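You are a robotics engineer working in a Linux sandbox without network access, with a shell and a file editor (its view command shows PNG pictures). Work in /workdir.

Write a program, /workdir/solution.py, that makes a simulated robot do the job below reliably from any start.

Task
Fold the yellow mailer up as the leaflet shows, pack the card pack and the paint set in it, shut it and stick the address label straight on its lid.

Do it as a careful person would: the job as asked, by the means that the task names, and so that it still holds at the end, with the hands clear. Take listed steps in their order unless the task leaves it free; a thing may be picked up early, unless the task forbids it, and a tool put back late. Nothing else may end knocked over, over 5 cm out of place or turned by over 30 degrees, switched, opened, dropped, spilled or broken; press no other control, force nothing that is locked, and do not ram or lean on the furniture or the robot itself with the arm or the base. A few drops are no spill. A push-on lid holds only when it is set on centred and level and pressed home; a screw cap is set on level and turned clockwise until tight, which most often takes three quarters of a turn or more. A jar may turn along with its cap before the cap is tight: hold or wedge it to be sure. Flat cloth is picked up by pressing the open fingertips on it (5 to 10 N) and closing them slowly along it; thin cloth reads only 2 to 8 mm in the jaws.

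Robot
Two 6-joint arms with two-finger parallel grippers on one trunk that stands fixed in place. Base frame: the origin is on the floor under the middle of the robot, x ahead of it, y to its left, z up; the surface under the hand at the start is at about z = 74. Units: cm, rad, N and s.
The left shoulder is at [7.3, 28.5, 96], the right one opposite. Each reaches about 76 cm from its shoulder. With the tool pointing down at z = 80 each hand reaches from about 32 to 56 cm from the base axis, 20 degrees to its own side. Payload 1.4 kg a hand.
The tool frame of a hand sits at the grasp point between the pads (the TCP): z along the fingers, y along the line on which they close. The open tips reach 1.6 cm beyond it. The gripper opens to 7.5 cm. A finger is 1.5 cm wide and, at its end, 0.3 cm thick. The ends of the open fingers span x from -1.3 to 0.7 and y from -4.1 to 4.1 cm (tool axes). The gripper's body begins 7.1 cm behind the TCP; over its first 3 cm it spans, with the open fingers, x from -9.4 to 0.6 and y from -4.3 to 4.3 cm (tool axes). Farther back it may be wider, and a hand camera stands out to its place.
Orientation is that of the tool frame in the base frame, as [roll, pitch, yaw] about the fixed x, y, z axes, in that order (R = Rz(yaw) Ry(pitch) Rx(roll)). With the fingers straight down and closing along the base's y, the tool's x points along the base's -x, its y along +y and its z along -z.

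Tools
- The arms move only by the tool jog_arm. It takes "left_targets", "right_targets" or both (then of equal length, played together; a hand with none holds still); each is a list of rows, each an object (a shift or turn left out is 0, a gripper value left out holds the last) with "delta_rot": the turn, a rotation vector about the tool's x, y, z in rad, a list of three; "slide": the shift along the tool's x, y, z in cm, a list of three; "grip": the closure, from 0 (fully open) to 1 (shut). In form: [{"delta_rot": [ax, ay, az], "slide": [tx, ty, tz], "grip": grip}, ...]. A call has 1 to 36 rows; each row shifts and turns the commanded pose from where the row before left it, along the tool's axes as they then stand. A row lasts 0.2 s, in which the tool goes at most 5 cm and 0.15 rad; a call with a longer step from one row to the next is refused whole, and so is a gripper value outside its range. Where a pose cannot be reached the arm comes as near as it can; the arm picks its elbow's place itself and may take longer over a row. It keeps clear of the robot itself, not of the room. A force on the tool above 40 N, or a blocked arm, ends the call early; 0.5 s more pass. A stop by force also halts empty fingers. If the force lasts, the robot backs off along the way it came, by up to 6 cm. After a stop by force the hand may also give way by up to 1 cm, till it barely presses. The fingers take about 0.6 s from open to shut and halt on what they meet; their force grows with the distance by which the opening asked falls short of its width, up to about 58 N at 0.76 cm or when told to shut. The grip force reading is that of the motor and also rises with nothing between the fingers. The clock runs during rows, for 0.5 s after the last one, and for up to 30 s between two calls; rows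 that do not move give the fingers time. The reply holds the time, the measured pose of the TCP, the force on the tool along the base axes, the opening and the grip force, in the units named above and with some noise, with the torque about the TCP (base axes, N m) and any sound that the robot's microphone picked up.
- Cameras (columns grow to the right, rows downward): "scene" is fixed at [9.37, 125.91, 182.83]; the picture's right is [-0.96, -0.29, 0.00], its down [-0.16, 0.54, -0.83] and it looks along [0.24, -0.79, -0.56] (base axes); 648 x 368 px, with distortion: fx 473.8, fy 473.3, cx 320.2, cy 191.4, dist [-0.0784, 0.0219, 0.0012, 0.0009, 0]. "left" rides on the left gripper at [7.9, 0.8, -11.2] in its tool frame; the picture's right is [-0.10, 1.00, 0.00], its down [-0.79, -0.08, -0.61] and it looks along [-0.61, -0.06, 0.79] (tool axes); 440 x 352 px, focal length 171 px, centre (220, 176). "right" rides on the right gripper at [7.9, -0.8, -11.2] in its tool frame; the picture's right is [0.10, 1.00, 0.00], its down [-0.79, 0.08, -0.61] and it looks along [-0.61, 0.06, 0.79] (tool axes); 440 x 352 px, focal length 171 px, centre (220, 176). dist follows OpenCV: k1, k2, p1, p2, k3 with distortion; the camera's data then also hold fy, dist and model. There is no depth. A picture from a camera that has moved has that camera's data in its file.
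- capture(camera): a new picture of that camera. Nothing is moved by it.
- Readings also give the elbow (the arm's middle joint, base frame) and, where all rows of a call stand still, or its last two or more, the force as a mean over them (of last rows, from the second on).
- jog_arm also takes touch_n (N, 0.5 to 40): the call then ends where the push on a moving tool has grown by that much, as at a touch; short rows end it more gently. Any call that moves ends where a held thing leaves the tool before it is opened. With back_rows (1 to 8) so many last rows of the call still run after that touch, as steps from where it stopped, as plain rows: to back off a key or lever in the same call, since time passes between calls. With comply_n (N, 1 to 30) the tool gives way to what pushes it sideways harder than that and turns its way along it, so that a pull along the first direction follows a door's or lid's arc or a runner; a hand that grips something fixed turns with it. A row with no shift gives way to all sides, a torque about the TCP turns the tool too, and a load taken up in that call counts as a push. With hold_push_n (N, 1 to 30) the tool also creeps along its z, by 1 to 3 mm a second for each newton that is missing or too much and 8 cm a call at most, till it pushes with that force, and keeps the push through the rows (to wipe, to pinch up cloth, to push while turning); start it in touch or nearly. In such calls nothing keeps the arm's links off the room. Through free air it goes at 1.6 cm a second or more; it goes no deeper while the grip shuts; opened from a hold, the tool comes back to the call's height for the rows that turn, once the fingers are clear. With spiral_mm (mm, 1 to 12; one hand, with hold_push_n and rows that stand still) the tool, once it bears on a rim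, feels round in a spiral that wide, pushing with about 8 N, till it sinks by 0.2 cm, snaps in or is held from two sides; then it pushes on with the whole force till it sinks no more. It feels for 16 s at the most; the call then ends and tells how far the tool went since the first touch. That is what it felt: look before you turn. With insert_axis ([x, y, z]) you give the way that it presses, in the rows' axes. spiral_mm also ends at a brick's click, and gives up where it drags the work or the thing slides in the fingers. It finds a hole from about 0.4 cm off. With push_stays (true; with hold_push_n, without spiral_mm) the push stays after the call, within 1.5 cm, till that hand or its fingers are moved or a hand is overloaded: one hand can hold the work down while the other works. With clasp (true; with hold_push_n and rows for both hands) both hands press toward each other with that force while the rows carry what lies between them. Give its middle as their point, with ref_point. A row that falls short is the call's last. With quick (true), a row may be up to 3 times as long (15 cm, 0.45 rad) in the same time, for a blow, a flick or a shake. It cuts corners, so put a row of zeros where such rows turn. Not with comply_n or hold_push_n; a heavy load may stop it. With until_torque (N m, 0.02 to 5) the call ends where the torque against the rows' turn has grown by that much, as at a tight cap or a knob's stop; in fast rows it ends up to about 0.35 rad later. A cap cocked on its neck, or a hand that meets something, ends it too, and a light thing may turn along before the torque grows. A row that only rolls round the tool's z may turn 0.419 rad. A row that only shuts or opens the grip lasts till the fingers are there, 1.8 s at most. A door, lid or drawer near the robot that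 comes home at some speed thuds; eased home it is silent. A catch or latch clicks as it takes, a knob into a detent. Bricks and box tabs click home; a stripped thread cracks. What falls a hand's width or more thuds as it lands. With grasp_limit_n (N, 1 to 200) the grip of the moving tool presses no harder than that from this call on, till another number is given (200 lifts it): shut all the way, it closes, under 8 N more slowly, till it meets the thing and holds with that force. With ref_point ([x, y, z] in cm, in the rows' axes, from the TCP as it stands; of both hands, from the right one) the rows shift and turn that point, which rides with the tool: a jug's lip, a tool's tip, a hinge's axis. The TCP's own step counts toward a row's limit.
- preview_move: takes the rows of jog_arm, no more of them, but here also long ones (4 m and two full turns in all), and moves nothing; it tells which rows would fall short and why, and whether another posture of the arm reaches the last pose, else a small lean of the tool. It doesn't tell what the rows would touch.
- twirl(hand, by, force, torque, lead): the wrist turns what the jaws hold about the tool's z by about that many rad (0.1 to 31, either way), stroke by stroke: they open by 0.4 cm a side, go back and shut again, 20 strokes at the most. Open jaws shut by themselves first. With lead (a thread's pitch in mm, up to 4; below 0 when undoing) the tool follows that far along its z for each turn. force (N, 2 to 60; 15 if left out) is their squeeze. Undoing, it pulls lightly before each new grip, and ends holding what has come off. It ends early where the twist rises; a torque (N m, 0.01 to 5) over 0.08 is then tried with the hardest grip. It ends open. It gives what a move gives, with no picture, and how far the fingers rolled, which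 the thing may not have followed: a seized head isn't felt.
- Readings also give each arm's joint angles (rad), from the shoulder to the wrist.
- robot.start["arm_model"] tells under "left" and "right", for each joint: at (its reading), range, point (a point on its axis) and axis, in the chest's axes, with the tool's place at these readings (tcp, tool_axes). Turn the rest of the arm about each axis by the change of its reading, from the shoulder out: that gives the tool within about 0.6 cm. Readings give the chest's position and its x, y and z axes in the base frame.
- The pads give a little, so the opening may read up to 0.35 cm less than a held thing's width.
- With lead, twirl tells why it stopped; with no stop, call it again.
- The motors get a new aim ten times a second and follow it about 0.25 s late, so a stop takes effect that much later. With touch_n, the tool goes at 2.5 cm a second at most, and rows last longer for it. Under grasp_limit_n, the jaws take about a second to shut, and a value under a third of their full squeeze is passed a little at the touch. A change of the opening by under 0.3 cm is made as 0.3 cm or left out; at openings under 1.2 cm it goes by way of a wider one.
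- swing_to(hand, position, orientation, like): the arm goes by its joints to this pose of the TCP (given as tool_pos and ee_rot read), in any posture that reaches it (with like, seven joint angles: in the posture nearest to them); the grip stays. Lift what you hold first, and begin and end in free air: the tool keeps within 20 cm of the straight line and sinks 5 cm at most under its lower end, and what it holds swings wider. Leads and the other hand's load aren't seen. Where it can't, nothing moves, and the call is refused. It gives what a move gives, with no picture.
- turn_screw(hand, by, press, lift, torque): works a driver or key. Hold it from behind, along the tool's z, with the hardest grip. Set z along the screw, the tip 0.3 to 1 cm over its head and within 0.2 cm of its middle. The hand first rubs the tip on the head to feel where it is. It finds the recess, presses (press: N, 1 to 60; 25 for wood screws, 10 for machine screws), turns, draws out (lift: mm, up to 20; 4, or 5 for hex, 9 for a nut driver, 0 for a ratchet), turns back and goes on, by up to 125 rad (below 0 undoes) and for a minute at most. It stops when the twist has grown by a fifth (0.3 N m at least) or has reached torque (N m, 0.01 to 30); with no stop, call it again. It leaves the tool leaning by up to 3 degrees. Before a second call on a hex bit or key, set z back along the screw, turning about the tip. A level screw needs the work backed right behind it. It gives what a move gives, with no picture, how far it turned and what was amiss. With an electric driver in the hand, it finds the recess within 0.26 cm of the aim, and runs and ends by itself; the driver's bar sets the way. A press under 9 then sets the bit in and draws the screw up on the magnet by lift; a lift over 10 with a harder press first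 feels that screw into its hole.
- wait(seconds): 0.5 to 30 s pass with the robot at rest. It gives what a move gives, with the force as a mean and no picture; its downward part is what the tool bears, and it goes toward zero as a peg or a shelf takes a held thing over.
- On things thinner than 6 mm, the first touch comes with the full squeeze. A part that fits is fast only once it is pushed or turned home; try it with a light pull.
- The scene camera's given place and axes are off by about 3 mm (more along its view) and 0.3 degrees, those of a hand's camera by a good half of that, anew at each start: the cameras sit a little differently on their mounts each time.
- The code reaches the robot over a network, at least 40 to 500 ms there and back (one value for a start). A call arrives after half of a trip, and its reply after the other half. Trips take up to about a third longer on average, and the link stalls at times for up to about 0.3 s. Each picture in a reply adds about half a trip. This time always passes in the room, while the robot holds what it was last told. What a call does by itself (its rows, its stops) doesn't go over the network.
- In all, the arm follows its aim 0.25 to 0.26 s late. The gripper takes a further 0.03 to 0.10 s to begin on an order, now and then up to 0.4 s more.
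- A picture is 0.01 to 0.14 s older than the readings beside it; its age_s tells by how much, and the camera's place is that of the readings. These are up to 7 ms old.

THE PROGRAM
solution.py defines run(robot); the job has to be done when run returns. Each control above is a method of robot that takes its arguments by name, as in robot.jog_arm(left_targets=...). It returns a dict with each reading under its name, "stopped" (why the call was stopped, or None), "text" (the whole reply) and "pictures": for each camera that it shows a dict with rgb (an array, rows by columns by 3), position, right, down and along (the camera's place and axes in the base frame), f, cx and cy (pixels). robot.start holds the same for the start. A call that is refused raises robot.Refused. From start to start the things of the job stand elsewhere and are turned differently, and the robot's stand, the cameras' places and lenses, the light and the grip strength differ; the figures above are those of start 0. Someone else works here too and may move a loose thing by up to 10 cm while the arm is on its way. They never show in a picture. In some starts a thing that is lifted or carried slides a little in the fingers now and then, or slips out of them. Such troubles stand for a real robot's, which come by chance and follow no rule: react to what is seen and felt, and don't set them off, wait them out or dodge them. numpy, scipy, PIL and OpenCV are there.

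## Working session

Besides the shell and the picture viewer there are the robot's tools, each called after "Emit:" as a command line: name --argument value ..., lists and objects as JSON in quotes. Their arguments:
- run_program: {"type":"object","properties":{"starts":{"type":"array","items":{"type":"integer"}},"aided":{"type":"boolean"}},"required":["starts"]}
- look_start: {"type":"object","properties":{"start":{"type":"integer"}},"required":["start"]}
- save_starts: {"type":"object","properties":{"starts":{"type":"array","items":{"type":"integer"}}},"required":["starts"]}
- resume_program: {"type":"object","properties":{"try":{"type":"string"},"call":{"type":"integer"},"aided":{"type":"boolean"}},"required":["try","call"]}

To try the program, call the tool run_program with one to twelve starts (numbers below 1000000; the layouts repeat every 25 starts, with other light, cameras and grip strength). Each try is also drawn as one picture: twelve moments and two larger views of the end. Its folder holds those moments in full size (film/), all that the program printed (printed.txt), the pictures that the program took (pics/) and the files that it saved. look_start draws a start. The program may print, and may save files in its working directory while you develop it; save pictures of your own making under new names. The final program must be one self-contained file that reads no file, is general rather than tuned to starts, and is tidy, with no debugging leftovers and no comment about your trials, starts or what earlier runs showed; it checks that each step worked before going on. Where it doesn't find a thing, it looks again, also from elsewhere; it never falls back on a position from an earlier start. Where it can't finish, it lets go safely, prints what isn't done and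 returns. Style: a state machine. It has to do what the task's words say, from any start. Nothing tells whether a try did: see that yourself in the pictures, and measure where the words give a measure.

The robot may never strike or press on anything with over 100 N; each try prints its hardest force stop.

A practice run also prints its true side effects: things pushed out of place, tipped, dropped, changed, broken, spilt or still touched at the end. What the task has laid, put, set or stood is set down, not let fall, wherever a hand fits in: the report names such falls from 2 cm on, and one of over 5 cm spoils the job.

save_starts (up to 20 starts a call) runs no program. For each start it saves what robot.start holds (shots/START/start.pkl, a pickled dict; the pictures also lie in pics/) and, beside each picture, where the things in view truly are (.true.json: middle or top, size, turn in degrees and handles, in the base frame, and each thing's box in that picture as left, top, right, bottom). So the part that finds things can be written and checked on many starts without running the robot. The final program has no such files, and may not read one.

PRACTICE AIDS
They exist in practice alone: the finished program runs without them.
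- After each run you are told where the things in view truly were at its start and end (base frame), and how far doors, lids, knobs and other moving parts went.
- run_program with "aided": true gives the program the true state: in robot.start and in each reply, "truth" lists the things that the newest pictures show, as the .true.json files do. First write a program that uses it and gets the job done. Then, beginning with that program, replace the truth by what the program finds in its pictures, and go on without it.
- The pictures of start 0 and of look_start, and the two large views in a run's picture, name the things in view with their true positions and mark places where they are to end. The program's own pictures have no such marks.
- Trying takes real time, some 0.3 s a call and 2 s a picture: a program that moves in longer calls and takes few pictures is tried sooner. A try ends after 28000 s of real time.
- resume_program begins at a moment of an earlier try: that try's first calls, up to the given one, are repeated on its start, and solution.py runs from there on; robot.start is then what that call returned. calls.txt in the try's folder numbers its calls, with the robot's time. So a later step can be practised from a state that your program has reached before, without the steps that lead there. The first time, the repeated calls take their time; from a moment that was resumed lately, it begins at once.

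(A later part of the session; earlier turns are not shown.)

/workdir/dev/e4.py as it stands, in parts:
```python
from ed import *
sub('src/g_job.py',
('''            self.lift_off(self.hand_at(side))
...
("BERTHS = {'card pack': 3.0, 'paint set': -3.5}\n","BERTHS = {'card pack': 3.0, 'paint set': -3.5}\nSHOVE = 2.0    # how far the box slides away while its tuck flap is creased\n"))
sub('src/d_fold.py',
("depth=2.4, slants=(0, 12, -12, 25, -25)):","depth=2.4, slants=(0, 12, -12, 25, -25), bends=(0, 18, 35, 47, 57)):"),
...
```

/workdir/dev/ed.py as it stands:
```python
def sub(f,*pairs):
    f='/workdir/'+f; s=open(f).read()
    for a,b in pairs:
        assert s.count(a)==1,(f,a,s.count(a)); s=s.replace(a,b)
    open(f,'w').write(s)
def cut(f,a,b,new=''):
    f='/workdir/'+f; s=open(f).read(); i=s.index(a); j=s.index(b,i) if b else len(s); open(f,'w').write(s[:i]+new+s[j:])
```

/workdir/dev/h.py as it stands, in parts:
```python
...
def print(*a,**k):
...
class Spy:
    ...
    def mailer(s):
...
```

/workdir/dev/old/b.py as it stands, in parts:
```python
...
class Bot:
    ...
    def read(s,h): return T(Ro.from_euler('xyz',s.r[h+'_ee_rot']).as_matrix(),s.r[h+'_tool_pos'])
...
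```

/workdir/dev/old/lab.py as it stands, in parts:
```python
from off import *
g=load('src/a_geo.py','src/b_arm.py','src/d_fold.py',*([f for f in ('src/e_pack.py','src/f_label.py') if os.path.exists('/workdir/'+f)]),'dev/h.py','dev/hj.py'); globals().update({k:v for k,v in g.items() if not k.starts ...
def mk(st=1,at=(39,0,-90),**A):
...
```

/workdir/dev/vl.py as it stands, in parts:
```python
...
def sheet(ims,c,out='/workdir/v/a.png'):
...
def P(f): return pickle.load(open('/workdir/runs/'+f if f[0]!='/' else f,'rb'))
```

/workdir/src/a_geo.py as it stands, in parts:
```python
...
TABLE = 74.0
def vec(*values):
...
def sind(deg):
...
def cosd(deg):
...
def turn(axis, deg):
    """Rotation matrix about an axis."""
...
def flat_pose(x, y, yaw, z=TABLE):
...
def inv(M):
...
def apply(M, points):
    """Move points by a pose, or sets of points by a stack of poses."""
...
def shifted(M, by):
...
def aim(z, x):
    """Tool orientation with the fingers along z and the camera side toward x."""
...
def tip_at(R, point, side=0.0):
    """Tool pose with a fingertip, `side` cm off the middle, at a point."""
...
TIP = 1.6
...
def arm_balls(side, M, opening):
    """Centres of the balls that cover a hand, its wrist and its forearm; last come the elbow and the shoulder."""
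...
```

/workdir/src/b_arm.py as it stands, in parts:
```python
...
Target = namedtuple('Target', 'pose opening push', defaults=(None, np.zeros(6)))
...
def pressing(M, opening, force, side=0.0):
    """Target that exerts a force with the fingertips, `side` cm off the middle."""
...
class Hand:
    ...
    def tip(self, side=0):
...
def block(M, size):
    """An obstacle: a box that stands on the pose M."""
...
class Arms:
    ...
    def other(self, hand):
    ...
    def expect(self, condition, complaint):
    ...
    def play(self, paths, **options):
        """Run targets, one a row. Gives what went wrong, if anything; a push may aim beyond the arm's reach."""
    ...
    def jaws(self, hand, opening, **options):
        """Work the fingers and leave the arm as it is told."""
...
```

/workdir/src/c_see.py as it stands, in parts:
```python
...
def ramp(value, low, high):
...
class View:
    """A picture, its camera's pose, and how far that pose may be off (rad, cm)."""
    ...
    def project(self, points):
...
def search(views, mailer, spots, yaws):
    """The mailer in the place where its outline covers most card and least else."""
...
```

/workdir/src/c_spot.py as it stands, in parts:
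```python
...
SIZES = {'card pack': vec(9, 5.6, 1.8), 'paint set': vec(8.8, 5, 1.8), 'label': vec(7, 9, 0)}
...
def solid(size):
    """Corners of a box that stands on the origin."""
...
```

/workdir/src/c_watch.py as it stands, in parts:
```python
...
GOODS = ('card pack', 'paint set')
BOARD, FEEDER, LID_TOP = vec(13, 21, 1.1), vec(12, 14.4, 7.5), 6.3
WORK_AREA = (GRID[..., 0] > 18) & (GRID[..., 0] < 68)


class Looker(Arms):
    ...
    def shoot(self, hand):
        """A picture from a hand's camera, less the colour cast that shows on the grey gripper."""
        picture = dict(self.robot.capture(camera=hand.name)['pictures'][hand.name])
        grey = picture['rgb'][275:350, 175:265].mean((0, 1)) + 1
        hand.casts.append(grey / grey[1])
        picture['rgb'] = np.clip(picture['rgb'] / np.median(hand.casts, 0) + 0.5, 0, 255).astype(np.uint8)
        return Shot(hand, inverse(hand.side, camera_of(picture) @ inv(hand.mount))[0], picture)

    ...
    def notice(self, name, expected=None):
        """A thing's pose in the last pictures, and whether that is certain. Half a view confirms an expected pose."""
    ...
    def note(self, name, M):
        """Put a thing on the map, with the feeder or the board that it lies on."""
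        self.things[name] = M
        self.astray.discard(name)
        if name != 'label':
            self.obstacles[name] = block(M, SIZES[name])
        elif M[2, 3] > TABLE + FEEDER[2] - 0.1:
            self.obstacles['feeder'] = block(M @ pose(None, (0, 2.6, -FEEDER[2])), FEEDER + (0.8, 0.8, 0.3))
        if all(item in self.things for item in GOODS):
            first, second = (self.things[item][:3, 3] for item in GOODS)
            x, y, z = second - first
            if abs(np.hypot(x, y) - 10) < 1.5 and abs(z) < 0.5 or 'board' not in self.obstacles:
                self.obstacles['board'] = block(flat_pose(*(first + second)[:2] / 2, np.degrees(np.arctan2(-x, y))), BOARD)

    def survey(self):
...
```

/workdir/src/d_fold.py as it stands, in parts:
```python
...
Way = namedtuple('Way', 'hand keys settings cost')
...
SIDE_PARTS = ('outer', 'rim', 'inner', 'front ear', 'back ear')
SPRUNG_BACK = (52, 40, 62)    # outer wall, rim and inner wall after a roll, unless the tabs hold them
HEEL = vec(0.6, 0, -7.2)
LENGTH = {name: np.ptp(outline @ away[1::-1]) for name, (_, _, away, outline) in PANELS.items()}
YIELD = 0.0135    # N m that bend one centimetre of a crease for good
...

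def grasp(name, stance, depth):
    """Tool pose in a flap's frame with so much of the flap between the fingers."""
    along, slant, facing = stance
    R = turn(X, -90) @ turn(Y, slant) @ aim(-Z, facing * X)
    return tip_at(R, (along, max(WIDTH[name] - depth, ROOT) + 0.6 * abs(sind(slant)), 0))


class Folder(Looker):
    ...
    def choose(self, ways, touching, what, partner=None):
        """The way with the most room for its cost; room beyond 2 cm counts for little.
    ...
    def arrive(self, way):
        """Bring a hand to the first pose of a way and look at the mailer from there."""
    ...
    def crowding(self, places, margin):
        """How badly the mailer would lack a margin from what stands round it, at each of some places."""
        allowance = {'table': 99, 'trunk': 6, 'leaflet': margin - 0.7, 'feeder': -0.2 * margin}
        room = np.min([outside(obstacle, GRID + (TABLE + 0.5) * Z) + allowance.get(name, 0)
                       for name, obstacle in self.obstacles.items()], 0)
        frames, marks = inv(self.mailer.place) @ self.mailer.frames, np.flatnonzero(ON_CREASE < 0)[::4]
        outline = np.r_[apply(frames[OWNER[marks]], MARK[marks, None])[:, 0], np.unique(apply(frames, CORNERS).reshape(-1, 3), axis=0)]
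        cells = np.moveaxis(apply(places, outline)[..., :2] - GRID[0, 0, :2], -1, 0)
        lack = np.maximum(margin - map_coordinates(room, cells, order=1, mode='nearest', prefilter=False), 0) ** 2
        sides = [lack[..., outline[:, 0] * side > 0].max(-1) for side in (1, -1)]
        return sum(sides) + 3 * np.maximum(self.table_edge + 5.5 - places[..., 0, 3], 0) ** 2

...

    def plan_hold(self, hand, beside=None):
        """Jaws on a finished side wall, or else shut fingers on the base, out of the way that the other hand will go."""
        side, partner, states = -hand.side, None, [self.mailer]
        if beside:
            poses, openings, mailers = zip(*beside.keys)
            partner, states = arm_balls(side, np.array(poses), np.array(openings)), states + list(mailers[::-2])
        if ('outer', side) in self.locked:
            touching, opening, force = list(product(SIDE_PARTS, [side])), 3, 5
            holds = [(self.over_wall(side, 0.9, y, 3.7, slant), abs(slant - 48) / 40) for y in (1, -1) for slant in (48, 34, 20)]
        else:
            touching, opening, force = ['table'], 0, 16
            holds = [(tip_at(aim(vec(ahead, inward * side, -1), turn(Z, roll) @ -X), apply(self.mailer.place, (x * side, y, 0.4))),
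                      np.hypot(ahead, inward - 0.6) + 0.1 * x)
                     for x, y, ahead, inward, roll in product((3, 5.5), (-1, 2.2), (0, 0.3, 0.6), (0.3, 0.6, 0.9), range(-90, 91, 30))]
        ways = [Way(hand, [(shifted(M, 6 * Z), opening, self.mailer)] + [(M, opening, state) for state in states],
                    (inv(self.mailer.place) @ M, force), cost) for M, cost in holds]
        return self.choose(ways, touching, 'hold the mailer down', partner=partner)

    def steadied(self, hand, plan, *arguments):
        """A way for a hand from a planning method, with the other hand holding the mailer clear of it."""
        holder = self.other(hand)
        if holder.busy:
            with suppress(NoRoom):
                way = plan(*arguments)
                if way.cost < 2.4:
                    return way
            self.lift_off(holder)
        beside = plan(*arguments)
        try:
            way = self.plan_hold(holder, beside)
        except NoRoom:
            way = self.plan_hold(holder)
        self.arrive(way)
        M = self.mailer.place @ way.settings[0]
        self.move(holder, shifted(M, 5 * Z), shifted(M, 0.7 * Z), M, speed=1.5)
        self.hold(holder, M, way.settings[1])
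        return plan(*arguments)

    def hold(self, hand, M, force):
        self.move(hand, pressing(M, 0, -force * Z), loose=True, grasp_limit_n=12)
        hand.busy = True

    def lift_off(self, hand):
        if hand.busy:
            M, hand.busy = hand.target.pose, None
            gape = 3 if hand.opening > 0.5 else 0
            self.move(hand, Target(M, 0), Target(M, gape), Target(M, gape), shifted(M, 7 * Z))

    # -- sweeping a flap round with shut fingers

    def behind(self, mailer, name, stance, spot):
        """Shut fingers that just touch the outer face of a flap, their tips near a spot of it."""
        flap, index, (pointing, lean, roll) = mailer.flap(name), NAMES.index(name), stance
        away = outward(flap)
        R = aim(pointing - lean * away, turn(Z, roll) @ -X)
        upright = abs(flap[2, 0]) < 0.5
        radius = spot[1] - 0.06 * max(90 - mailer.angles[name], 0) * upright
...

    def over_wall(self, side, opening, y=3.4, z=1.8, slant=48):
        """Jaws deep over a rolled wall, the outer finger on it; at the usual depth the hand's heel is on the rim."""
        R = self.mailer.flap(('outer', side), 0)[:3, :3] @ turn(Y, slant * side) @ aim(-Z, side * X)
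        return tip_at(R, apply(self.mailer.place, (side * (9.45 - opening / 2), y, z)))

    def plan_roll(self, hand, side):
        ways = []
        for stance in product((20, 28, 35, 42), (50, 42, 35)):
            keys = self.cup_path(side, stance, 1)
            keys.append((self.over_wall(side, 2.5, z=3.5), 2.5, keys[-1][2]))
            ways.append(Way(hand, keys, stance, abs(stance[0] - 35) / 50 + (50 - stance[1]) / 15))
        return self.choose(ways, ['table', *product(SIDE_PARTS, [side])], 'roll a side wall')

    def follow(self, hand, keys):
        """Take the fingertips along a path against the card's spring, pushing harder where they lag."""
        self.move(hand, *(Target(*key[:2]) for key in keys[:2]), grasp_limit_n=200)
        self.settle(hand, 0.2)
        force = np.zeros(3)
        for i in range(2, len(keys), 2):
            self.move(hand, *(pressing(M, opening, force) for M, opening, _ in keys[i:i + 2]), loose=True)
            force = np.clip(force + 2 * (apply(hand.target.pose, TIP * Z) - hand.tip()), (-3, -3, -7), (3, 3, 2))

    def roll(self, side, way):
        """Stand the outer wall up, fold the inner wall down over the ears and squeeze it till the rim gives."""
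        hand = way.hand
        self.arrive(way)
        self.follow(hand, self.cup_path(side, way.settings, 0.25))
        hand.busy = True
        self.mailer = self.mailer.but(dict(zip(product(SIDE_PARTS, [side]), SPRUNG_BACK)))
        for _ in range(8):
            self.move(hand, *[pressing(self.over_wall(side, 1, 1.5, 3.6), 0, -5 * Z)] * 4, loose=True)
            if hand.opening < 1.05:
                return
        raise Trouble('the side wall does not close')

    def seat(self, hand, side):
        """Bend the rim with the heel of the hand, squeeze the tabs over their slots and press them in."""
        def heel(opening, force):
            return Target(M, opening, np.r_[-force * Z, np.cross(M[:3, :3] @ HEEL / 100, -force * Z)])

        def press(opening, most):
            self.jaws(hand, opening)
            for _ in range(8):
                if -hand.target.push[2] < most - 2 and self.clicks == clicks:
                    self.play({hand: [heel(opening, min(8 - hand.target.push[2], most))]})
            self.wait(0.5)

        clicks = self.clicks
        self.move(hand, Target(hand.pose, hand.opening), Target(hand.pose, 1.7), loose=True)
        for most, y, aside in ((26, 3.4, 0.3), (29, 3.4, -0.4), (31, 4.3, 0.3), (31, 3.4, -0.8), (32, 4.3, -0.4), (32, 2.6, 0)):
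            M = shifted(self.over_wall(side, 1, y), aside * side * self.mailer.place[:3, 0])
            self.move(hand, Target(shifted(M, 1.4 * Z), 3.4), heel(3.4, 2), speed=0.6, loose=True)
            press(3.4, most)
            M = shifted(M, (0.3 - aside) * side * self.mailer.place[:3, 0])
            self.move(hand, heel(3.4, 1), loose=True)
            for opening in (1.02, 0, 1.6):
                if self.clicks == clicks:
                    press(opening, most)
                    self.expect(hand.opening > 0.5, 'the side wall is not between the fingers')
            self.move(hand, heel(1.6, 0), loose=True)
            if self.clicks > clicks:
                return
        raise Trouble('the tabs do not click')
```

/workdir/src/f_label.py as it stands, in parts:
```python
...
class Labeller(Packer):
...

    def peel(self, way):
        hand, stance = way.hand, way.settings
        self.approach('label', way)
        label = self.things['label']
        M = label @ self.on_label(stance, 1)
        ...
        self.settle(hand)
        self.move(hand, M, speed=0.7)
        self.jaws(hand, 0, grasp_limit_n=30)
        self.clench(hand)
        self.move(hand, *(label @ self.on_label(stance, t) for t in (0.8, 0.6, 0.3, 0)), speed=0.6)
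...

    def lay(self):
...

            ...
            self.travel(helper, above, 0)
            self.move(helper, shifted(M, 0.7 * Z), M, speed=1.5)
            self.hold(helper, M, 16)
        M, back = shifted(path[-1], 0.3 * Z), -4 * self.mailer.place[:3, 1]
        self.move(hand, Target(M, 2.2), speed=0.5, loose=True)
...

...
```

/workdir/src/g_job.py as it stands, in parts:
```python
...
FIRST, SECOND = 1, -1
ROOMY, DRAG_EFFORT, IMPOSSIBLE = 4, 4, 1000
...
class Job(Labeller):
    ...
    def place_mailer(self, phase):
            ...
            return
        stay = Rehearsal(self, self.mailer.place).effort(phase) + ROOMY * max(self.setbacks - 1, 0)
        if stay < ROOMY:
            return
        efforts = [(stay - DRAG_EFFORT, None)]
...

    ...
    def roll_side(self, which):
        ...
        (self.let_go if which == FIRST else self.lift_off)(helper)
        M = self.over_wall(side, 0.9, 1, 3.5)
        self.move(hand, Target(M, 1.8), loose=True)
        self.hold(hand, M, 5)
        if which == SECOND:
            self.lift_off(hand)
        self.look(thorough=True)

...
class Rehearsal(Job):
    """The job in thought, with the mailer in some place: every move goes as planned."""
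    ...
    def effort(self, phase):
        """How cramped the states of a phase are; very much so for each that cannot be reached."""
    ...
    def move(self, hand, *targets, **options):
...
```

```bash
cd /workdir; cat src/c_spot.py | sed -n 1,101p; grep -n "NOTICE.*label" runs/075_start82/out.txt | sed -n 8,24p | cut -c1-130; cd dev; cat > x1.py <<'E'
from vl import *
import glob
ims=[]
fs=sorted(glob.glob('/workdir/runs/075_start82/thing_*_l.pkl')); print([f[-10:-6] for f in fs])
for f in [fs[i] for i in (0,1,2,9,10,11,12,13,14)]:
    d=P(f); v=View(d['pics'][-1],d['cams'][-1]); im=v.picture['rgb'].copy()
    px=v.project(apply(d['true'],solid(SIZES['label'])[::2]))
    for p in px: cv2.circle(im,tuple(np.clip(p,-999,999).astype(int).tolist()),3,(255,0,0),1)
    cv2.putText(im,f[-10:-6],(5,20),0,.6,(255,0,0),2); ims.append(im)
sheet(ims,3)
E
python3 x1.py
```

```text
# ---------------------------------------------------------------- finding the goods and the label

SIZES = {'card pack': vec(9, 5.6, 1.8), 'paint set': vec(8.8, 5, 1.8), 'label': vec(7, 9, 0)}
GRID = np.stack(np.meshgrid(np.arange(14.0, 90), np.arange(-62.0, 63), 0, indexing='ij'), -1)[:, :, 0]


def solid(size):
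    """Corners of a box that stands on the origin."""
    return np.array(list(product((-0.5, 0.5), (-0.5, 0.5), (0, 1)))) * size


def likeness(view, name, mailer):
    """How much each pixel has the colour of a thing: white, teal, or more orange than the mailer."""
    hue, saturation, value = cv2.split(cv2.cvtColor(view.rgb / 255, cv2.COLOR_RGB2HSV))
    if name == 'label':
        return ramp(saturation, 0.24, 0.14) * ramp(value * (1 - saturation) / float(np.quantile(value, 0.98)), 0.52, 0.64)
    if name == 'paint set':
        return ramp(saturation, 0.3, 0.42) * ramp(np.abs(hue - 190), 19, 13) * ramp(value, 0.08, 0.14)
    on_mailer = cv2.dilate(view.cover(apply(mailer.frames, CORNERS)), np.ones((7, 7))) > 0
    yellow = np.quantile(np.r_[hue[on_mailer & (view.card > 0.5)], 44], 0.35)
    top = np.where(on_mailer, yellow - 3, 50).astype(np.float32)
    return ramp(saturation, 0.42, 0.52) * ramp(hue, 12, 20) * ramp(top - hue, 0, 3) * ramp(value, 0.1, 0.2)


def without_holes(layer):
    outlines = cv2.findContours((layer > 0.5).astype(np.uint8), cv2.RETR_EXTERNAL, cv2.CHAIN_APPROX_SIMPLE)[0]
    filled = cv2.drawContours(np.zeros(layer.shape, np.uint8), outlines, -1, 1, cv2.FILLED)
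    return np.maximum(layer, cv2.erode(cv2.morphologyEx(filled, cv2.MORPH_CLOSE, np.ones((5, 5))), np.ones((3, 3))))


def from_above(view, layer, z):
    """A layer of a picture, laid out on a level grid of centimetres."""
    return view.at(layer, view.project(GRID + z * Z))


def outline_step(view, layer, corners, offsets):
    """How much higher a layer is just inside a convex shape's outline than outside, and the outline's length."""
    hull = cv2.convexHull(view.project(corners).astype(np.float32))[:, 0]
    along = np.roll(hull, -1, 0) - hull
    lengths = np.linalg.norm(along, axis=1) + 1e-6
    points = hull + np.multiply.outer(np.arange(0.5, 12) / 12, along)
    across = np.multiply.outer(offsets, along[:, ::-1] * (1, -1) / lengths[:, None])[:, None]
    pixels = np.stack([points - across, points + across])
    inside, beyond = view.at(layer, pixels)
    shown = np.all((pixels > 0) & (pixels < np.subtract(layer.shape[::-1], 1)), (0, -1))
    return np.mean((inside - beyond) * shown, (0, 1)) @ lengths, lengths.sum()


def spot(views, name, mailer, z, area):
    """A thing that lies at a height within an area of the grid: how much of its outline shows, and its pose."""
    size, layers = SIZES[name], [without_holes(likeness(view, name, mailer)) for view in views]

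    def overlap(x):
        return sum(view.total(layer, [apply(flat_pose(*x, z), solid(size))]) for view, layer in zip(views, layers))

    def steps(x, offsets):
        corners = apply(flat_pose(*x, z), solid(size))
        return np.array([outline_step(view, layer, corners, offsets) for view, layer in zip(views, layers)]).T

    def sharpness(x):
        return steps(x, (0.7, 1.5, 3, 5))[0].sum()

    top = sum(from_above(view, layer, z + size[2]) for view, layer in zip(views, layers))
    peaks = (cv2.GaussianBlur(top, (0, 0), 2) - cv2.GaussianBlur(top, (0, 0), 5)) * area
    peaks *= peaks == cv2.dilate(peaks, np.ones((7, 7)))
    found = [(0, None)]
    for xy in GRID.reshape(-1, 3)[np.argsort(-peaks, None)[:min(3, np.sum(peaks > 0.1))], :2]:
        starts = [climb(overlap, (*xy, yaw), (1, 1, 10), 2)[0] for yaw in (0, 60, 120)]
        x = climb(sharpness, max(starts, key=sharpness), (0.5, 0.5, 4), 4)[0]
        step, length = steps(x, (1, 2.5))
        found.append((np.max(step / (length + 20)), flat_pose(*x, z)))
    return max(found, key=lambda pair: pair[0])


def in_sight(mailer, eye, points):
    met, behind = sight_lines(mailer.frames, eye, points)
    return ~np.any(met & (behind > 0.4), 0)


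def presence(views, name, mailer, M):
    """The share of a thing's top that has its colour where it is expected; None if that place is out of sight."""
    points = apply(M, np.array(list(product(*[np.linspace(-0.4, 0.4, 6)] * 2, [1]))) * SIZES[name])
    found = shown = 0
    for view in views:
        pixels, sight = view.project(points), view.camera[:3, 3] - M[:3, 3]
        weights = in_sight(mailer, view.camera[:3, 3], points) * view.at(view.unblocked, pixels)
        weights *= ramp(unit(sight)[2], 0.3, 0.5) * ramp(np.linalg.norm(sight), 50, 30)
        if weights.any():
            found, shown = found + weights @ view.at(without_holes(likeness(view, name, mailer)), pixels), shown + weights.sum()
    return found / shown if shown > 0.3 * len(points) else None


def free_table(views):
    """Where the table's mat begins in front of the robot, and how far back its middle is bare."""
    mat = np.max([from_above(view, view.rgb[..., 1] / (view.rgb[..., 0] + 2) * view.clear, TABLE) for view in views], 0) > 1.09
    bare = mat | (np.max([from_above(view, view.card, TABLE) for view in views], 0) > 0.5)
    xs, ys = GRID[:, 0, 0], np.abs(GRID[0, :, 1])
    blocked = (bare[:, ys < 13].mean(1) < 0.8) & (xs > 58) | (xs == xs[-1])
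    return xs[np.argmax(mat[:, ys < 32].mean(1) > 0.25)], xs[np.argmax(blocked)] - 1
58: NOTICE #74 label False true 49.4 19.2 -101 z81.5 off 0.09 0.40 -1.4° dz0.0 in box frame -29.21 22.35 -31.5°
61: NOTICE #77 label False true 49.4 19.2 -101 z81.5 off 0.48 1.05 -0.9° dz0.0 in box frame -29.22 22.34 -31.5°
63: NOTICE #79 label False true 49.4 19.2 -101 z81.5 off 54.64 30.28 -78.4° dz0.0 in box frame -29.22 22.34 -31.5°
66: NOTICE #82 label False true 49.4 19.2 -101 z81.5 off 60.68 8.58 -15.4° dz0.0 in box frame -28.83 22.84 -32.5°
69: NOTICE #85 label True true 49.4 19.2 -101 z81.5 off 0.27 0.12 -1.9° dz0.0 in box frame -29.22 22.34 -31.5°
91: NOTICE #119 label True true 49.6 19.1 -101 z81.5 off 0.03 0.51 -0.8° dz0.0 in box frame -29.22 22.34 -31.5°
219: NOTICE #265 label True true 49.6 19.1 -101 z81.5 off 0.47 -0.11 -9.3° dz0.0 in box frame -26.13 26.46 -36.7°
285: NOTICE #338 label True true 49.6 19.1 -101 z81.5 off 0.91 -0.41 -8.3° dz0.0 in box frame -33.99 23.98 -34.0°
391: NOTICE #447 label False true 49.6 19.1 -101 z81.5 off 40.26 23.89 -80.8° dz0.0 in box frame -28.87 6.22 -1.2°
394: NOTICE #450 label False true 49.6 19.1 -101 z81.5 off 40.26 23.89 -80.8° dz0.0 in box frame -28.89 6.10 -1.0°
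397: NOTICE #453 label False true 49.6 19.1 -101 z81.5 off 45.40 27.66 -83.8° dz0.0 in box frame -28.88 6.18 -1.2°
399: NOTICE #455 label False true 49.6 19.1 -101 z81.5 off 32.63 27.22 -80.3° dz0.0 in box frame -28.90 6.05 -0.9°
402: NOTICE #458 label False true 49.6 19.1 -101 z81.5 off 32.51 27.20 -80.3° dz0.0 in box frame -28.90 6.08 -1.0°
405: NOTICE #461 label False true 49.6 19.1 -101 z81.5 off -18.01 14.52 -67.3° dz0.0 in box frame -28.90 6.05 -0.9°
408: NOTICE #464 label False true 49.6 19.1 -101 z81.5 off None in box frame -28.86 6.24 -1.3°
611: NOTICE #684 label True true 49.6 19.1 -101 z81.5 off 1.76 -0.25 -2.3° dz0.0 in box frame -24.90 3.97 10.0°
['0030', '0033', '0036', '0038', '0040', '0042', '0044', '0074', '0077', '0079', '0082', '0085', '0119', '0265', '0338', '0447', '0450', '0453', '0455', '0458', '0461', '0464', '0684']
```

View /workdir/v/a.png

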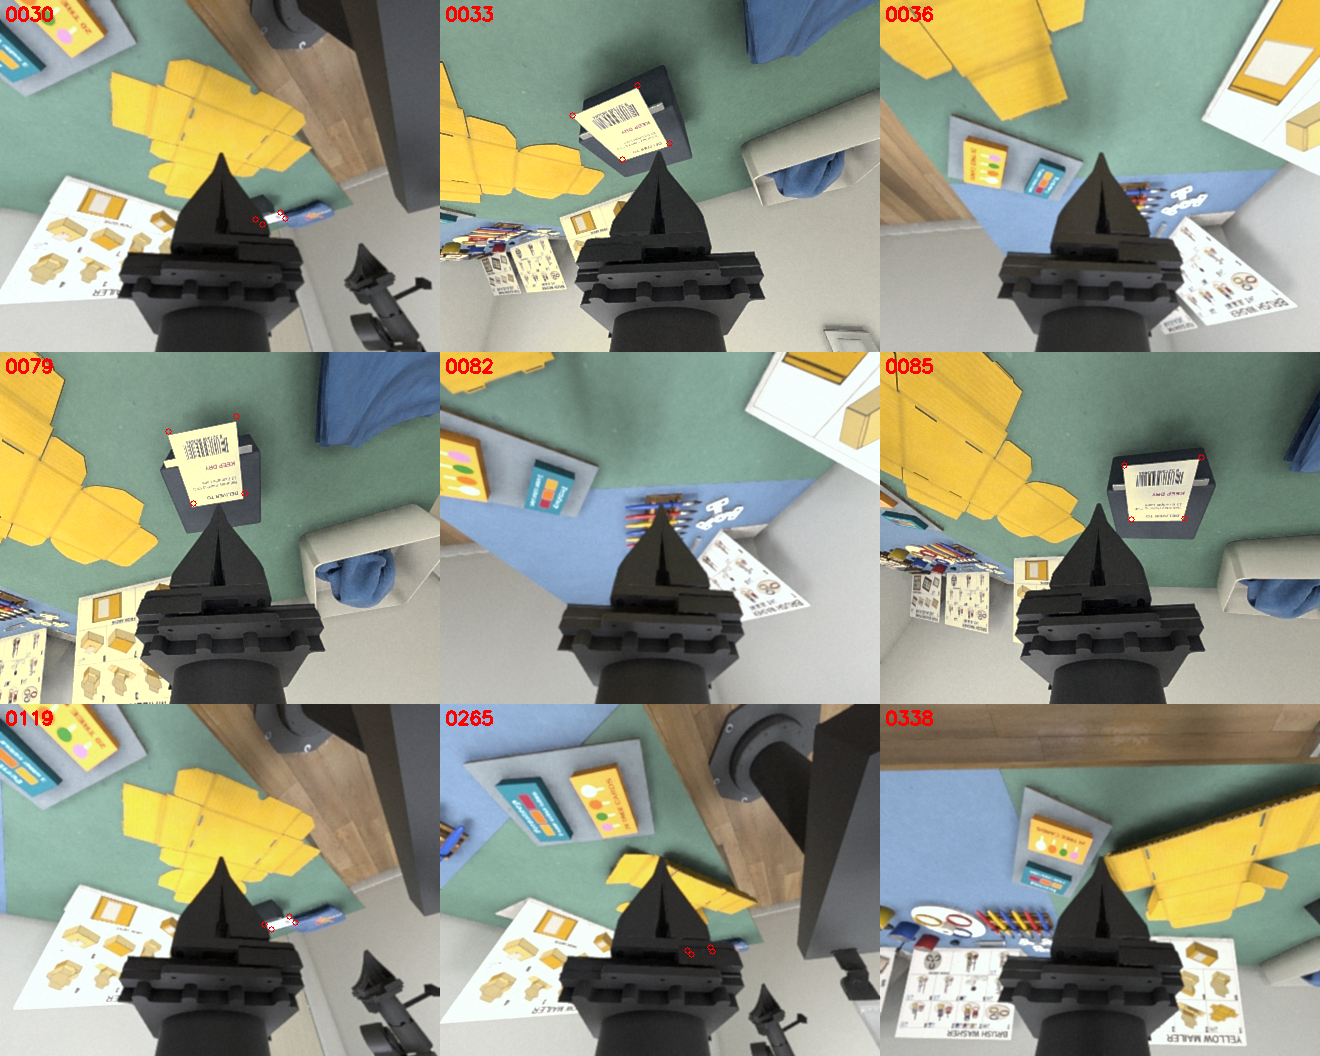

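```bash
cd /workdir; ls runs/075_start82/pics | sed -n 20,30p | tr '\n' ' '; python3 - <<'E'
import cv2,glob,numpy as np
for s in (72,73,74,75,76,77,78,79,81,82,83,86):
    o=[]
    for h in('left','right'):
        fs=sorted(glob.glob('runs/075_start%d/pics/*_%s.png'%(s,h)))[:12]
        ims=[cv2.imread(f)[:,:,::-1] for f in fs]
        g=np.median([(lambda g:g/g[1])(i[275:350,175:265].mean((0,1))+1) for i in ims],0)
        px=np.concatenate([i.reshape(-1,3) for i in ims]); w=px[px.min(1)>=np.quantile(px.min(1),.995)].mean(0)
        o.append('%s cast %s white %s > %s'%(h[0],g.round(2),w.round(),(w/g).round()))
    print(s,' | '.join(o))
E
```

```text
013_left.png 015_left.json 015_left.png 019_right.json 019_right.png 022_right.json 022_right.png 025_right.json 025_right.png 027_left.json 027_left.png 72 l cast [1.03 1.   0.96] white [241. 233. 223.] > [233. 233. 233.] | r cast [0.94 1.   1.  ] white [206. 212. 211.] > [218. 212. 211.]
73 l cast [0.97 1.   0.98] white [254. 254. 254.] > [262. 254. 258.] | r cast [1.   1.   0.96] white [254. 252. 244.] > [254. 252. 256.]
74 l cast [0.96 1.   1.02] white [255. 255. 255.] > [266. 255. 250.] | r cast [0.97 1.   0.99] white [228. 228. 223.] > [235. 228. 226.]
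75 l cast [0.97 1.   1.  ] white [248. 249. 246.] > [255. 249. 245.] | r cast [1.02 1.   0.96] white [235. 229. 221.] > [231. 229. 231.]
76 l cast [1.01 1.   0.98] white [255. 255. 255.] > [251. 255. 261.] | r cast [1.01 1.   0.96] white [252. 249. 240.] > [249. 249. 251.]
77 l cast [1.04 1.   0.95] white [254. 253. 249.] > [245. 253. 263.] | r cast [1.   1.   0.92] white [254. 255. 249.] > [255. 255. 271.]
78 l cast [0.92 1.   1.02] white [234. 244. 245.] > [253. 244. 241.] | r cast [0.97 1.   1.02] white [253. 254. 253.] > [262. 254. 249.]
79 l cast [0.96 1.   1.02] white [251. 253. 252.] > [261. 253. 248.] | r cast [0.98 1.   1.01] white [221. 220. 217.] > [225. 220. 216.]
81 l cast [1.02 1.   0.97] white [238. 229. 221.] > [234. 229. 229.] | r cast [0.94 1.   1.01] white [226. 230. 229.] > [240. 230. 226.]
82 l cast [0.96 1.   1.29] white [255. 255. 255.] > [265. 255. 198.] | r cast [1.03 1.   1.  ] white [255. 255. 255.] > [246. 255. 254.]
83 l cast [0.98 1.   0.98] white [232. 231. 224.] > [236. 231. 229.] | r cast [0.97 1.   1.  ] white [252. 252. 249.] > [259. 252. 250.]
86 l cast [0.98 1.   0.99] white [253. 253. 254.] > [258. 253. 257.] | r cast [0.97 1.   1.01] white [242. 242. 241.] > [248. 242. 239.]
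```

```bash
cd /workdir; grep -h "hand on something" runs/075_start7*/calls.txt | head -3 | cut -c1-400; python3 - <<'E'
import re,glob,numpy as np
for what in ('shut the lid','roll a side wall'):
    print(what)
    for f in sorted(glob.glob('/workdir/runs/075_start*/out.txt')):
        L=open(f).read().split('\n')
        for i,l in enumerate(L):
            if l.startswith(' > '+what):
                ms=[]
                for k in L[i+1:i+20]:
                    if k.startswith((' >','==','Could')): break
                    m=re.search(r' m\[([^]]*)\]',k)
                    if m: ms.append(np.linalg.norm([float(x) for x in m.group(1).split()]))
                if len(ms)>8: print(' ',f.split('/')[3][-2:],' '.join('%.1f'%m for m in ms))
E
```

```text
shut the lid
  72 0.2 0.2 0.2 0.3 0.5 0.6 0.6 0.7 1.3 1.0 0.7 0.3 0.1 0.5 0.4 0.4 0.2
  73 0.1 0.1 0.2 0.4 0.6 0.7 1.0 1.4 1.2 0.5 2.4 3.9 2.1 4.5 0.3 0.1
  74 0.0 0.4 0.4 0.5 0.2 0.2 0.3 0.4 0.9 0.7 0.5 0.7 0.4 0.3 0.6 0.2 0.6 0.5
  75 0.1 0.4 0.5 0.4 0.5 0.3 0.4 0.3 0.7 0.6 0.6 0.8 0.4 0.7 0.5 0.2 0.6 0.3
  76 0.2 0.3 0.1 0.4 0.6 0.5 0.6 0.6 2.1 3.5 5.3 6.7 8.1 2.6 4.0 0.4 0.5
  77 0.2 0.3 0.0 0.3 0.5 0.7 0.7 0.1 1.2 0.4 0.5 0.2 0.1 0.6 0.3 0.7 0.1
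  78 0.2 0.3 0.1 0.2 0.6 0.6 0.3 0.6 1.7 2.8 3.5 4.8 6.0 2.4 4.4 0.5 0.6
  79 0.2 0.1 0.4 0.5 0.5 0.2 0.4 0.7 0.4 0.7 0.4 0.9 0.2 1.0 0.7 0.3 0.8 0.5
  83 0.2 0.2 0.5 0.4 0.1 0.2 0.5 0.5 0.7 0.4 0.8 0.7 0.4 0.1 0.4 0.4 0.1 0.4
roll a side wall
  72 0.1 0.2 0.2 0.8 0.2 0.1 0.1 0.4 0.5 0.6 0.4 0.2 0.4 0.3 0.2 0.3 0.2
  72 0.1 0.2 0.1 0.5 0.3 0.1 0.1 0.5 0.5 0.6 0.5 0.2 0.3 0.2 0.9 1.1 1.2
  73 0.3 0.2 0.1 0.2 0.3 0.1 0.6 0.3 0.4 0.5 0.6 0.2 0.4 0.3 0.2 0.3 0.5
  73 0.2 0.3 0.2 0.2 0.2 0.2 0.6 0.2 0.1 0.2 0.4 0.4 0.5 0.5 0.3 0.2 0.3 0.5
  74 0.2 0.1 0.3 0.6 0.2 0.5 0.4 0.5 0.6 0.6 0.5 0.2 0.3 0.3 0.2 0.4 0.3
  74 0.2 0.1 0.2 0.6 0.1 0.3 0.3 0.4 0.2 0.2 0.3 0.3 0.3 0.2 0.7 0.8 0.9
  75 0.2 0.1 0.3 1.0 0.3 0.3 0.3 0.4 0.5 0.5 0.6 0.4 0.5 1.0 0.1 0.8
  75 0.0 0.2 0.1 0.4 0.3 0.4 0.1 0.3 0.4 0.5 0.5 0.2 0.3 0.3 0.5 0.6 0.7
  76 0.1 0.1 0.2 0.6 0.1 0.1 0.2 0.3 0.3 0.5 0.5 0.4 0.3 0.2 0.3 0.7 0.1
  76 0.2 0.1 0.2 0.3 0.1 0.2 0.0 0.3 0.3 0.4 0.4 0.3 0.4 0.2 0.7 0.8 1.0
  77 0.2 0.1 0.1 0.6 0.3 0.1 0.1 0.4 0.4 0.6 0.5 0.3 0.3 0.3 0.1 0.8
  77 0.2 0.1 0.1 0.6 0.1 0.2 0.1 0.4 0.4 0.5 0.3 0.3 0.4 0.2 0.7 0.9 1.0
  78 0.2 0.2 0.3 1.0 0.5 0.1 0.5 0.7 0.8 0.9 0.6 0.6 0.5 0.5 0.5 0.8 0.1
  78 0.3 0.1 0.1 0.5 0.2 0.1 0.1 0.5 0.3 0.4 0.5 0.3 0.2 0.2 0.6 0.7 0.7
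  79 0.2 0.2 0.1 0.6 0.2 0.2 0.2 0.2 0.4 0.6 0.6 0.2 0.3 0.6 0.1 0.7
  79 0.2 0.2 0.2 0.2 0.6 0.1 0.1 0.3 0.4 0.4 0.4 0.4 0.2 0.3 0.2 0.8 0.9
  81 0.1 0.1 0.2 0.8 0.4 0.2 0.3 0.5 0.6 0.7 0.6 0.2 0.2 0.6 0.2 1.3
  82 0.1 0.2 0.2 0.4 0.3 0.1 0.2 0.4 0.4 0.6 0.6 0.1 0.2 0.7 0.1 0.8
  82 0.1 0.2 0.1 0.6 0.2 0.1 0.2 0.2 0.1 0.2 0.3 0.1 0.2 0.2 0.6 0.7 0.7
  83 0.1 0.2 0.4 1.0 0.1 0.3 0.4 0.3 0.4 0.6 0.4 0.7 0.3 0.2 0.3 1.1 0.1
  83 0.1 0.2 0.1 0.2 0.7 0.1 0.1 0.1 0.4 0.3 0.4 0.2 0.2 0.2 0.1 0.8 0.9
  86 0.3 0.2 0.5 0.2 0.4 0.2 0.6 0.2 0.4 0.2 0.2 0.2 0.2 0.3 0.1 0.5 0.4 0.5
  86 0.1 0.1 0.2 0.4 0.2 0.3 0.2 0.4 0.4 0.5 0.3 0.4 0.4 0.3 0.9 0.9 0.9
```

```bash
cd /workdir; rm -rf dev/src_bak8; cp -r src dev/src_bak8; cd dev; cat > e1.py <<'E'
from ed import *
sub('src/c_watch.py',
("""        picture['rgb'] = np.clip(picture['rgb'] / np.median(hand.casts, 0) + 0.5, 0, 255).astype(np.uint8)
""","""        unburnt = ramp(picture['rgb'].min(-1, keepdims=True).astype(float), 250, 200)
        picture['rgb'] = np.clip(picture['rgb'] / np.median(hand.casts, 0) ** unburnt + 0.5, 0, 255).astype(np.uint8)
"""),
("less the colour cast that shows on the grey gripper.","less the colour cast that shows on the grey gripper; burnt-out white stays white."),
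("""                self.obstacles['board'] = block(flat_pose(*(first + second)[:2] / 2, np.degrees(np.arctan2(-x, y))), BOARD)
""","""                middle = flat_pose(*(first + second)[:2] / 2, np.degrees(np.arctan2(-x, y)), TABLE - 3)
                self.obstacles['board'] = block(middle, BOARD + (3 + FINGERTIP) * Z)
"""),
("BOARD, FEEDER, LID_TOP = vec(13, 21, 1.1), vec(12, 14.4, 7.5), 6.3\n","BOARD, FEEDER, LID_TOP = vec(13, 21, 1.1), vec(12, 14.4, 7.5), 6.3\nFINGERTIP = 1.5    # the hand's model leaves this much out, so low things are mapped that much higher\n"),
)
sub('src/d_fold.py',
("3 * np.maximum(self.table_edge + 5.5 - places[..., 0, 3], 0) ** 2","3 * np.maximum(self.table_edge + 5.5 + 4 * min(margin, 0) - places[..., 0, 3], 0) ** 2"),
("""            force = np.clip(force + 2 * (apply(hand.target.pose, TIP * Z) - hand.tip()), (-3, -3, -7), (3, 3, 2))
""","""            lag = apply(hand.target.pose, TIP * Z) - hand.tip()
            self.expect(np.linalg.norm(lag) < 2.6, 'the card does not give way')
            force = np.clip(force + 2 * lag, (-3, -3, -7), (3, 3, 2))
"""),
("""        def heel(opening, force):
            return Target(M, opening, np.r_[-force * Z, np.cross(M[:3, :3] @ HEEL / 100, -force * Z)])

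""",""),
("self.play({hand: [heel(opening, min(8 - hand.target.push[2], most))]})","self.play({hand: [bearing(M, opening, min(8 - hand.target.push[2], most))]})"),
("heel(3.4, 2)","bearing(M, 3.4, 2)"),("heel(3.4, 1)","bearing(M, 3.4, 1)"),("heel(1.6, 0)","Target(M, 1.6)"),
("""def grasp(name, stance, depth):""",'''def bearing(M, opening, force):
    """Target that bears down with the heel of the hand."""
    return Target(M, opening, np.r_[-force * Z, np.cross(M[:3, :3] @ HEEL / 100, -force * Z)])


def grasp(name, stance, depth):'''),
("""    def over_wall(self, side, opening, y=3.4, z=1.8, slant=48):
        \"\"\"Jaws deep over a rolled wall, the outer finger on it; at the usual depth the hand's heel is on the rim.\"\"\"
""","""    def over_wall(self, side, opening, y, lift=0, slant=48):
        \"\"\"Jaws deep over a rolled wall, the outer finger on it and the hand's heel `lift` cm over the rim.\"\"\"
        z = 7.17 + lift + (HEEL[2] - TIP + 0.1) * cosd(slant) + HEEL[0] * sind(slant)
"""),
("self.over_wall(side, 2.5, z=3.5)","self.over_wall(side, 2.5, 3.4, 1.7)"),
("self.over_wall(side, 1, 1.5, 3.6)","self.over_wall(side, 1, 1.5, 1.8)"),
)
cut('src/d_fold.py',"    def plan_hold(","    # -- sweeping a flap round",'''    def plan_hold(self, hand, beside=None):
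        """The heel on a finished side wall, or else shut fingers on the base, out of the way that the other hand will go."""
        side, partner, states = -hand.side, None, [self.mailer]
        if beside:
            poses, openings, mailers = zip(*beside.keys)
            partner, states = arm_balls(side, np.array(poses), np.array(openings)), states + list(mailers[::-2])
        if ('outer', side) in self.locked:
            touching, opening = [*product(SIDE_PARTS, [side]), 'table'], 3
            holds = [(self.over_wall(side, LOOSE, y, 0, slant), abs(slant - 48) / 20) for y, slant in WALL_HOLDS]
        else:
            touching, opening = ['table'], 0
            holds = [(tip_at(aim(vec(ahead, inward * side, -1), turn(Z, roll) @ -X), apply(self.mailer.place, (x * side, y, 0.4))),
                      np.hypot(ahead, inward - 0.6) + 0.1 * x)
                     for x, y, ahead, inward, roll in product((3, 5.5), (-1, 2.2), (0, 0.3, 0.6), (0.3, 0.6, 0.9), range(-90, 91, 30))]
        ways = [Way(hand, [(shifted(M, 7.5 * Z), opening, self.mailer)] + [(shifted(M, opening / 2 * Z), opening, state) for state in states],
                    inv(self.mailer.place) @ M, cost) for M, cost in holds]
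        return self.choose(ways, touching, 'hold the mailer down', partner=partner)

    def steadied(self, hand, plan, *arguments):
        """A way for a hand from a planning method, with the other hand holding the mailer clear of it."""
        holder = self.other(hand)
        if holder.busy:
            with suppress(NoRoom):
                way = plan(*arguments)
                if way.cost < 2.4:
                    return way
            self.lift_off(holder)
        beside = plan(*arguments)
        try:
            way = self.plan_hold(holder, beside)
        except NoRoom:
            way = self.plan_hold(holder)
        self.arrive(way)
        M = self.mailer.place @ way.settings
        self.move(holder, shifted(M, 6 * Z), shifted(M, 0.7 * Z), speed=1.5)
        self.hold(holder, M)
        return plan(*arguments)

    def hold(self, hand, M):
        """Press with shut fingers, or with open ones astride a wall; a squeeze would lever its tabs out."""
        if hand.target.opening:
            self.move(hand, Target(shifted(M, 0.4 * Z), LOOSE), Target(M, LOOSE), bearing(M, LOOSE, 14), loose=True)
        else:
            self.move(hand, M, pressing(M, 0, -16 * Z), loose=True, grasp_limit_n=12)
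        hand.busy = True

    def lift_off(self, hand):
        if hand.busy:
            (M, opening, _), hand.busy = hand.target, None
            gape = Target(M, 3 * (opening > 0))
            self.move(hand, Target(M, opening), gape, gape, shifted(M, (7 + opening) * Z), loose=True)

''')
sub('src/d_fold.py',
("HEEL = vec(0.6, 0, -7.2)\n","HEEL, LOOSE = vec(0.6, 0, -7.2), 1.3    # the heel in the tool's frame; an opening that does not squeeze a side wall\nWALL_HOLDS = [(3.4, 48), (2, 48), (0.8, 48), (2, 42), (0.2, 42), (3.4, 55), (1.6, 55)]    # place along the wall, slant\n"))
sub('src/g_job.py',
("""        M = self.over_wall(side, 0.9, 1, 3.5)
        self.move(hand, Target(M, 1.8), loose=True)
        self.hold(hand, M, 5)
        if which == SECOND:
""","""        self.hold(hand, hand.target.pose)
        if which == SECOND:
"""),
("""        stay = Rehearsal(self, self.mailer.place).effort(phase) + ROOMY * max(self.setbacks - 1, 0)
""","""        stay = Rehearsal(self, self.mailer.place).effort(phase) + ROOMY * max(self.setbacks - 1, 0)
        stay += 20 * self.crowding(self.mailer.place, -0.5)
"""))
sub('src/f_label.py',
("""            self.move(helper, shifted(M, 0.7 * Z), M, speed=1.5)
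            self.hold(helper, M, 16)
""","""            self.move(helper, shifted(M, 0.7 * Z), speed=1.5)
            self.hold(helper, M)
"""),
("""        self.move(hand, M, speed=0.7)
        self.jaws(hand, 0, grasp_limit_n=30)
""","""        under = 2 * (3.6 + apply(inv(label) @ M, TIP * Z)[1]) / sind(stance[0])
        self.move(hand, M, Target(shifted(M, -0.6 * Z), under), shifted(M, 0.4 * Z), Target(M, 0.8), speed=0.5)
        self.jaws(hand, 0, grasp_limit_n=30)
"""),
("""    def peel(self, way):
""","""    def peel(self, way):
        \"\"\"Lift the label's free end with the lower finger, pinch it and roll it up off the feeder.\"\"\"
"""))
E
python3 e1.py; grep -n "def seek" -A16 ../src/c_watch.py; grep -n "def ramp" ../src/*.py; cat dall; cat mk
```

```text
187:    def seek(self, name, expected=None):
188-        """Find a thing and put it on the map, looking from other viewpoints if need be."""
189-        for attempt in range(7):
190-            M, certain = self.notice(name, expected)
191-            if certain:
192-                return self.note(name, M)
193-            guess = expected if attempt in (0, 3) else M if attempt % 3 else None
194-            if guess is None:
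195-                guess = M if M is not None and attempt == 0 else flat_pose(*self.random.uniform((28, -45), (52, 45)), 0)
196-            hand = self.hands[1 if guess[1, 3] > 0 else -1]
197-            self.park(self.other(hand))
198-            points = apply(guess, solid(vec(14, 14, 0))[::2])
199-            self.views = self.views[-1:] + [self.peek(np.r_[points, apply(guess, solid(SIZES[name])[1::2])], [hand], 13)]
200-        raise Trouble('the %s is not to be seen' % name)
201-
202-    def confirm(self, name):
203-        """See that a thing lies where the map has it, and find it if it does not."""
../src/c_see.py:5:def ramp(value, low, high):
#!/bin/bash
cd /workdir/dev
A=${1:-"0 2 4 6 8 10 12 14 16 18 20 22 24"}; B=${2:-"1 3 5 7 9 11 13 15 17 19 21 23"}
(timeout 570 python3 dry.py $A > d1.txt 2>&1 &  timeout 570 python3 dry.py $B > d2.txt 2>&1; wait)
cat d1.txt d2.txt | uniq | awk '/^start/{printf "%s ", $2; next} /^Could/{printf "[%s] ", substr($0,11,50); next} {print}' | sed -E "s/ fr Ri Li Rbe Lbe/*/g; s/\.0//g; s/drags//; s/undone None//; s/'//g" | cut -c1-200 | head -30
#!/bin/bash
# mk [extra files]: aided build; mk final: the plain program
cd /workdir
if [ "$1" = final ]; then cat src/[a-g]_*.py > solution.py; else cat src/[a-g]_*.py dev/h.py dev/hj.py "$@" > solution.py; fi
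python3 -c "import ast;ast.parse(open('solution.py').read())"
```

```bash
cd /workdir/dev; cat > e1.py <<'E'
from ed import *
sub('src/c_watch.py',
("""        for attempt in range(7):
            M, certain = self.notice(name, expected)
            if certain:
                return self.note(name, M)
            guess = expected if attempt in (0, 3) else M if attempt % 3 else None
            if guess is None:
                guess = M if M is not None and attempt == 0 else flat_pose(*self.random.uniform((28, -45), (52, 45)), 0)
""","""        hint = expected
        for attempt in range(10):
            M, certain = self.notice(name, expected)
            if certain:
                return self.note(name, M)
            hint = M if hint is None else hint
            guess = (hint, M, hint, None, M)[attempt % 5]
            if guess is None:
                guess = flat_pose(*self.random.uniform((28, -45), (52, 45)), 0)
"""))
E
python3 e1.py; ./dall
```

```text
0 [roll the first side wall over: the card does not g] "sol", line 2340, in roll_side
    self.seat(hand, side)
    ~~~~~~~~~^^^^^^^^^^^^
  File "/workdir/dev/dry.py", line 14, in seat
    s.move(hand,Target(s.over_wall(side,1.6),1.6))
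                       ~~~~~~~~~~~^^^^^^^^^^
TypeError: Folder.over_wall() missing 1 required positional argument: y

1 "sol", line 2340, in roll_side
    self.seat(hand, side)
    ~~~~~~~~~^^^^^^^^^^^^
  File "/workdir/dev/dry.py", line 14, in seat
    s.move(hand,Target(s.over_wall(side,1.6),1.6))
                       ~~~~~~~~~~~^^^^^^^^^^
TypeError: Folder.over_wall() missing 1 required positional argument: y
```

```bash
cd /workdir/dev; cat dry.py | cut -c1-240; sed -i 's/s.over_wall(side,1.6)/s.over_wall(side,1.6,3.4)/' dry.py
```

```text
"dry run of the state machine on a layout, without pictures: dry.py [-v] starts..."
from off import *
import time,traceback
g=load('dev/h.py','dev/hj.py'); globals().update({k:v for k,v in g.items() if not k.startswith('__') and k!='print'})
V='-v' in sys.argv; g['VERBOSE']=False; g['QUIET']=not V
FAR=json.load(open('/workdir/dev/table.json'))
class Dry(Job):
    def look(s,thorough=False): s.seen=s.mailer
    def confirm(s,name): pass
    def notice(s,name,expected=None): return expected,True
    def seek(s,name,expected=None): s.note(name,expected if expected is not None else true_thing(s.T,name))
    def grip(s,hand,name,hold): Job.grip(s,hand,name,hold)
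    def seat(s,hand,side):
        s.move(hand,Target(s.over_wall(side,1.6),1.6))
    def pick(s,name,way): s.robot.robot.thing=SIZES[name][1]; Job.pick(s,name,way)
    def hand_over(s,hand,M=None): s.robot.robot.thing=None; Job.hand_over(s,hand,M)
    def drag(s,path):
        Job.drag(s,path); s.drags.append(pl(s.mailer.place)+''.join(' '+short(n) for n in HANDLES if s.angle(n)>10))
def one(st):
    T=truth(st); job=Dry(Spy(Fake(g,st))); job.drags=[]; job.T=T; t=T['yellow mailer']; job.mailer=Mailer(flat_pose(*t['centre'][:2],t['yaw']))
    for n in SIZES: job.things[n]=true_thing(T,n)
    g['free_table']=lambda v:FAR[str(st)]; job.survey(); job.park_both(); t0=time.time(); marks=[]
    def ck(job,tag):
        marks.append((tag,time.time()-t0,job.robot.time))
        if V: print('==',tag,'cpu %.0f t %.0f'%marks[-1][1:],pl(job.mailer.place),show_angles(job.mailer.angles))
    g['checkpoint']=ck; print('start',st,pl(job.mailer.place),FAR[str(st)])
    try: undone=work(job,'make room to crease')
    except Exception: print(traceback.format_exc()[-300:]); sys.exit()
    print('  drags',job.drags,'| undone',undone,'cpu %.0f sim %.0f'%(time.time()-t0,job.robot.time),flush=True)
if __name__=='__main__':
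  for a in sys.argv[1:]:
    if a!='-v': one(int(a))
```

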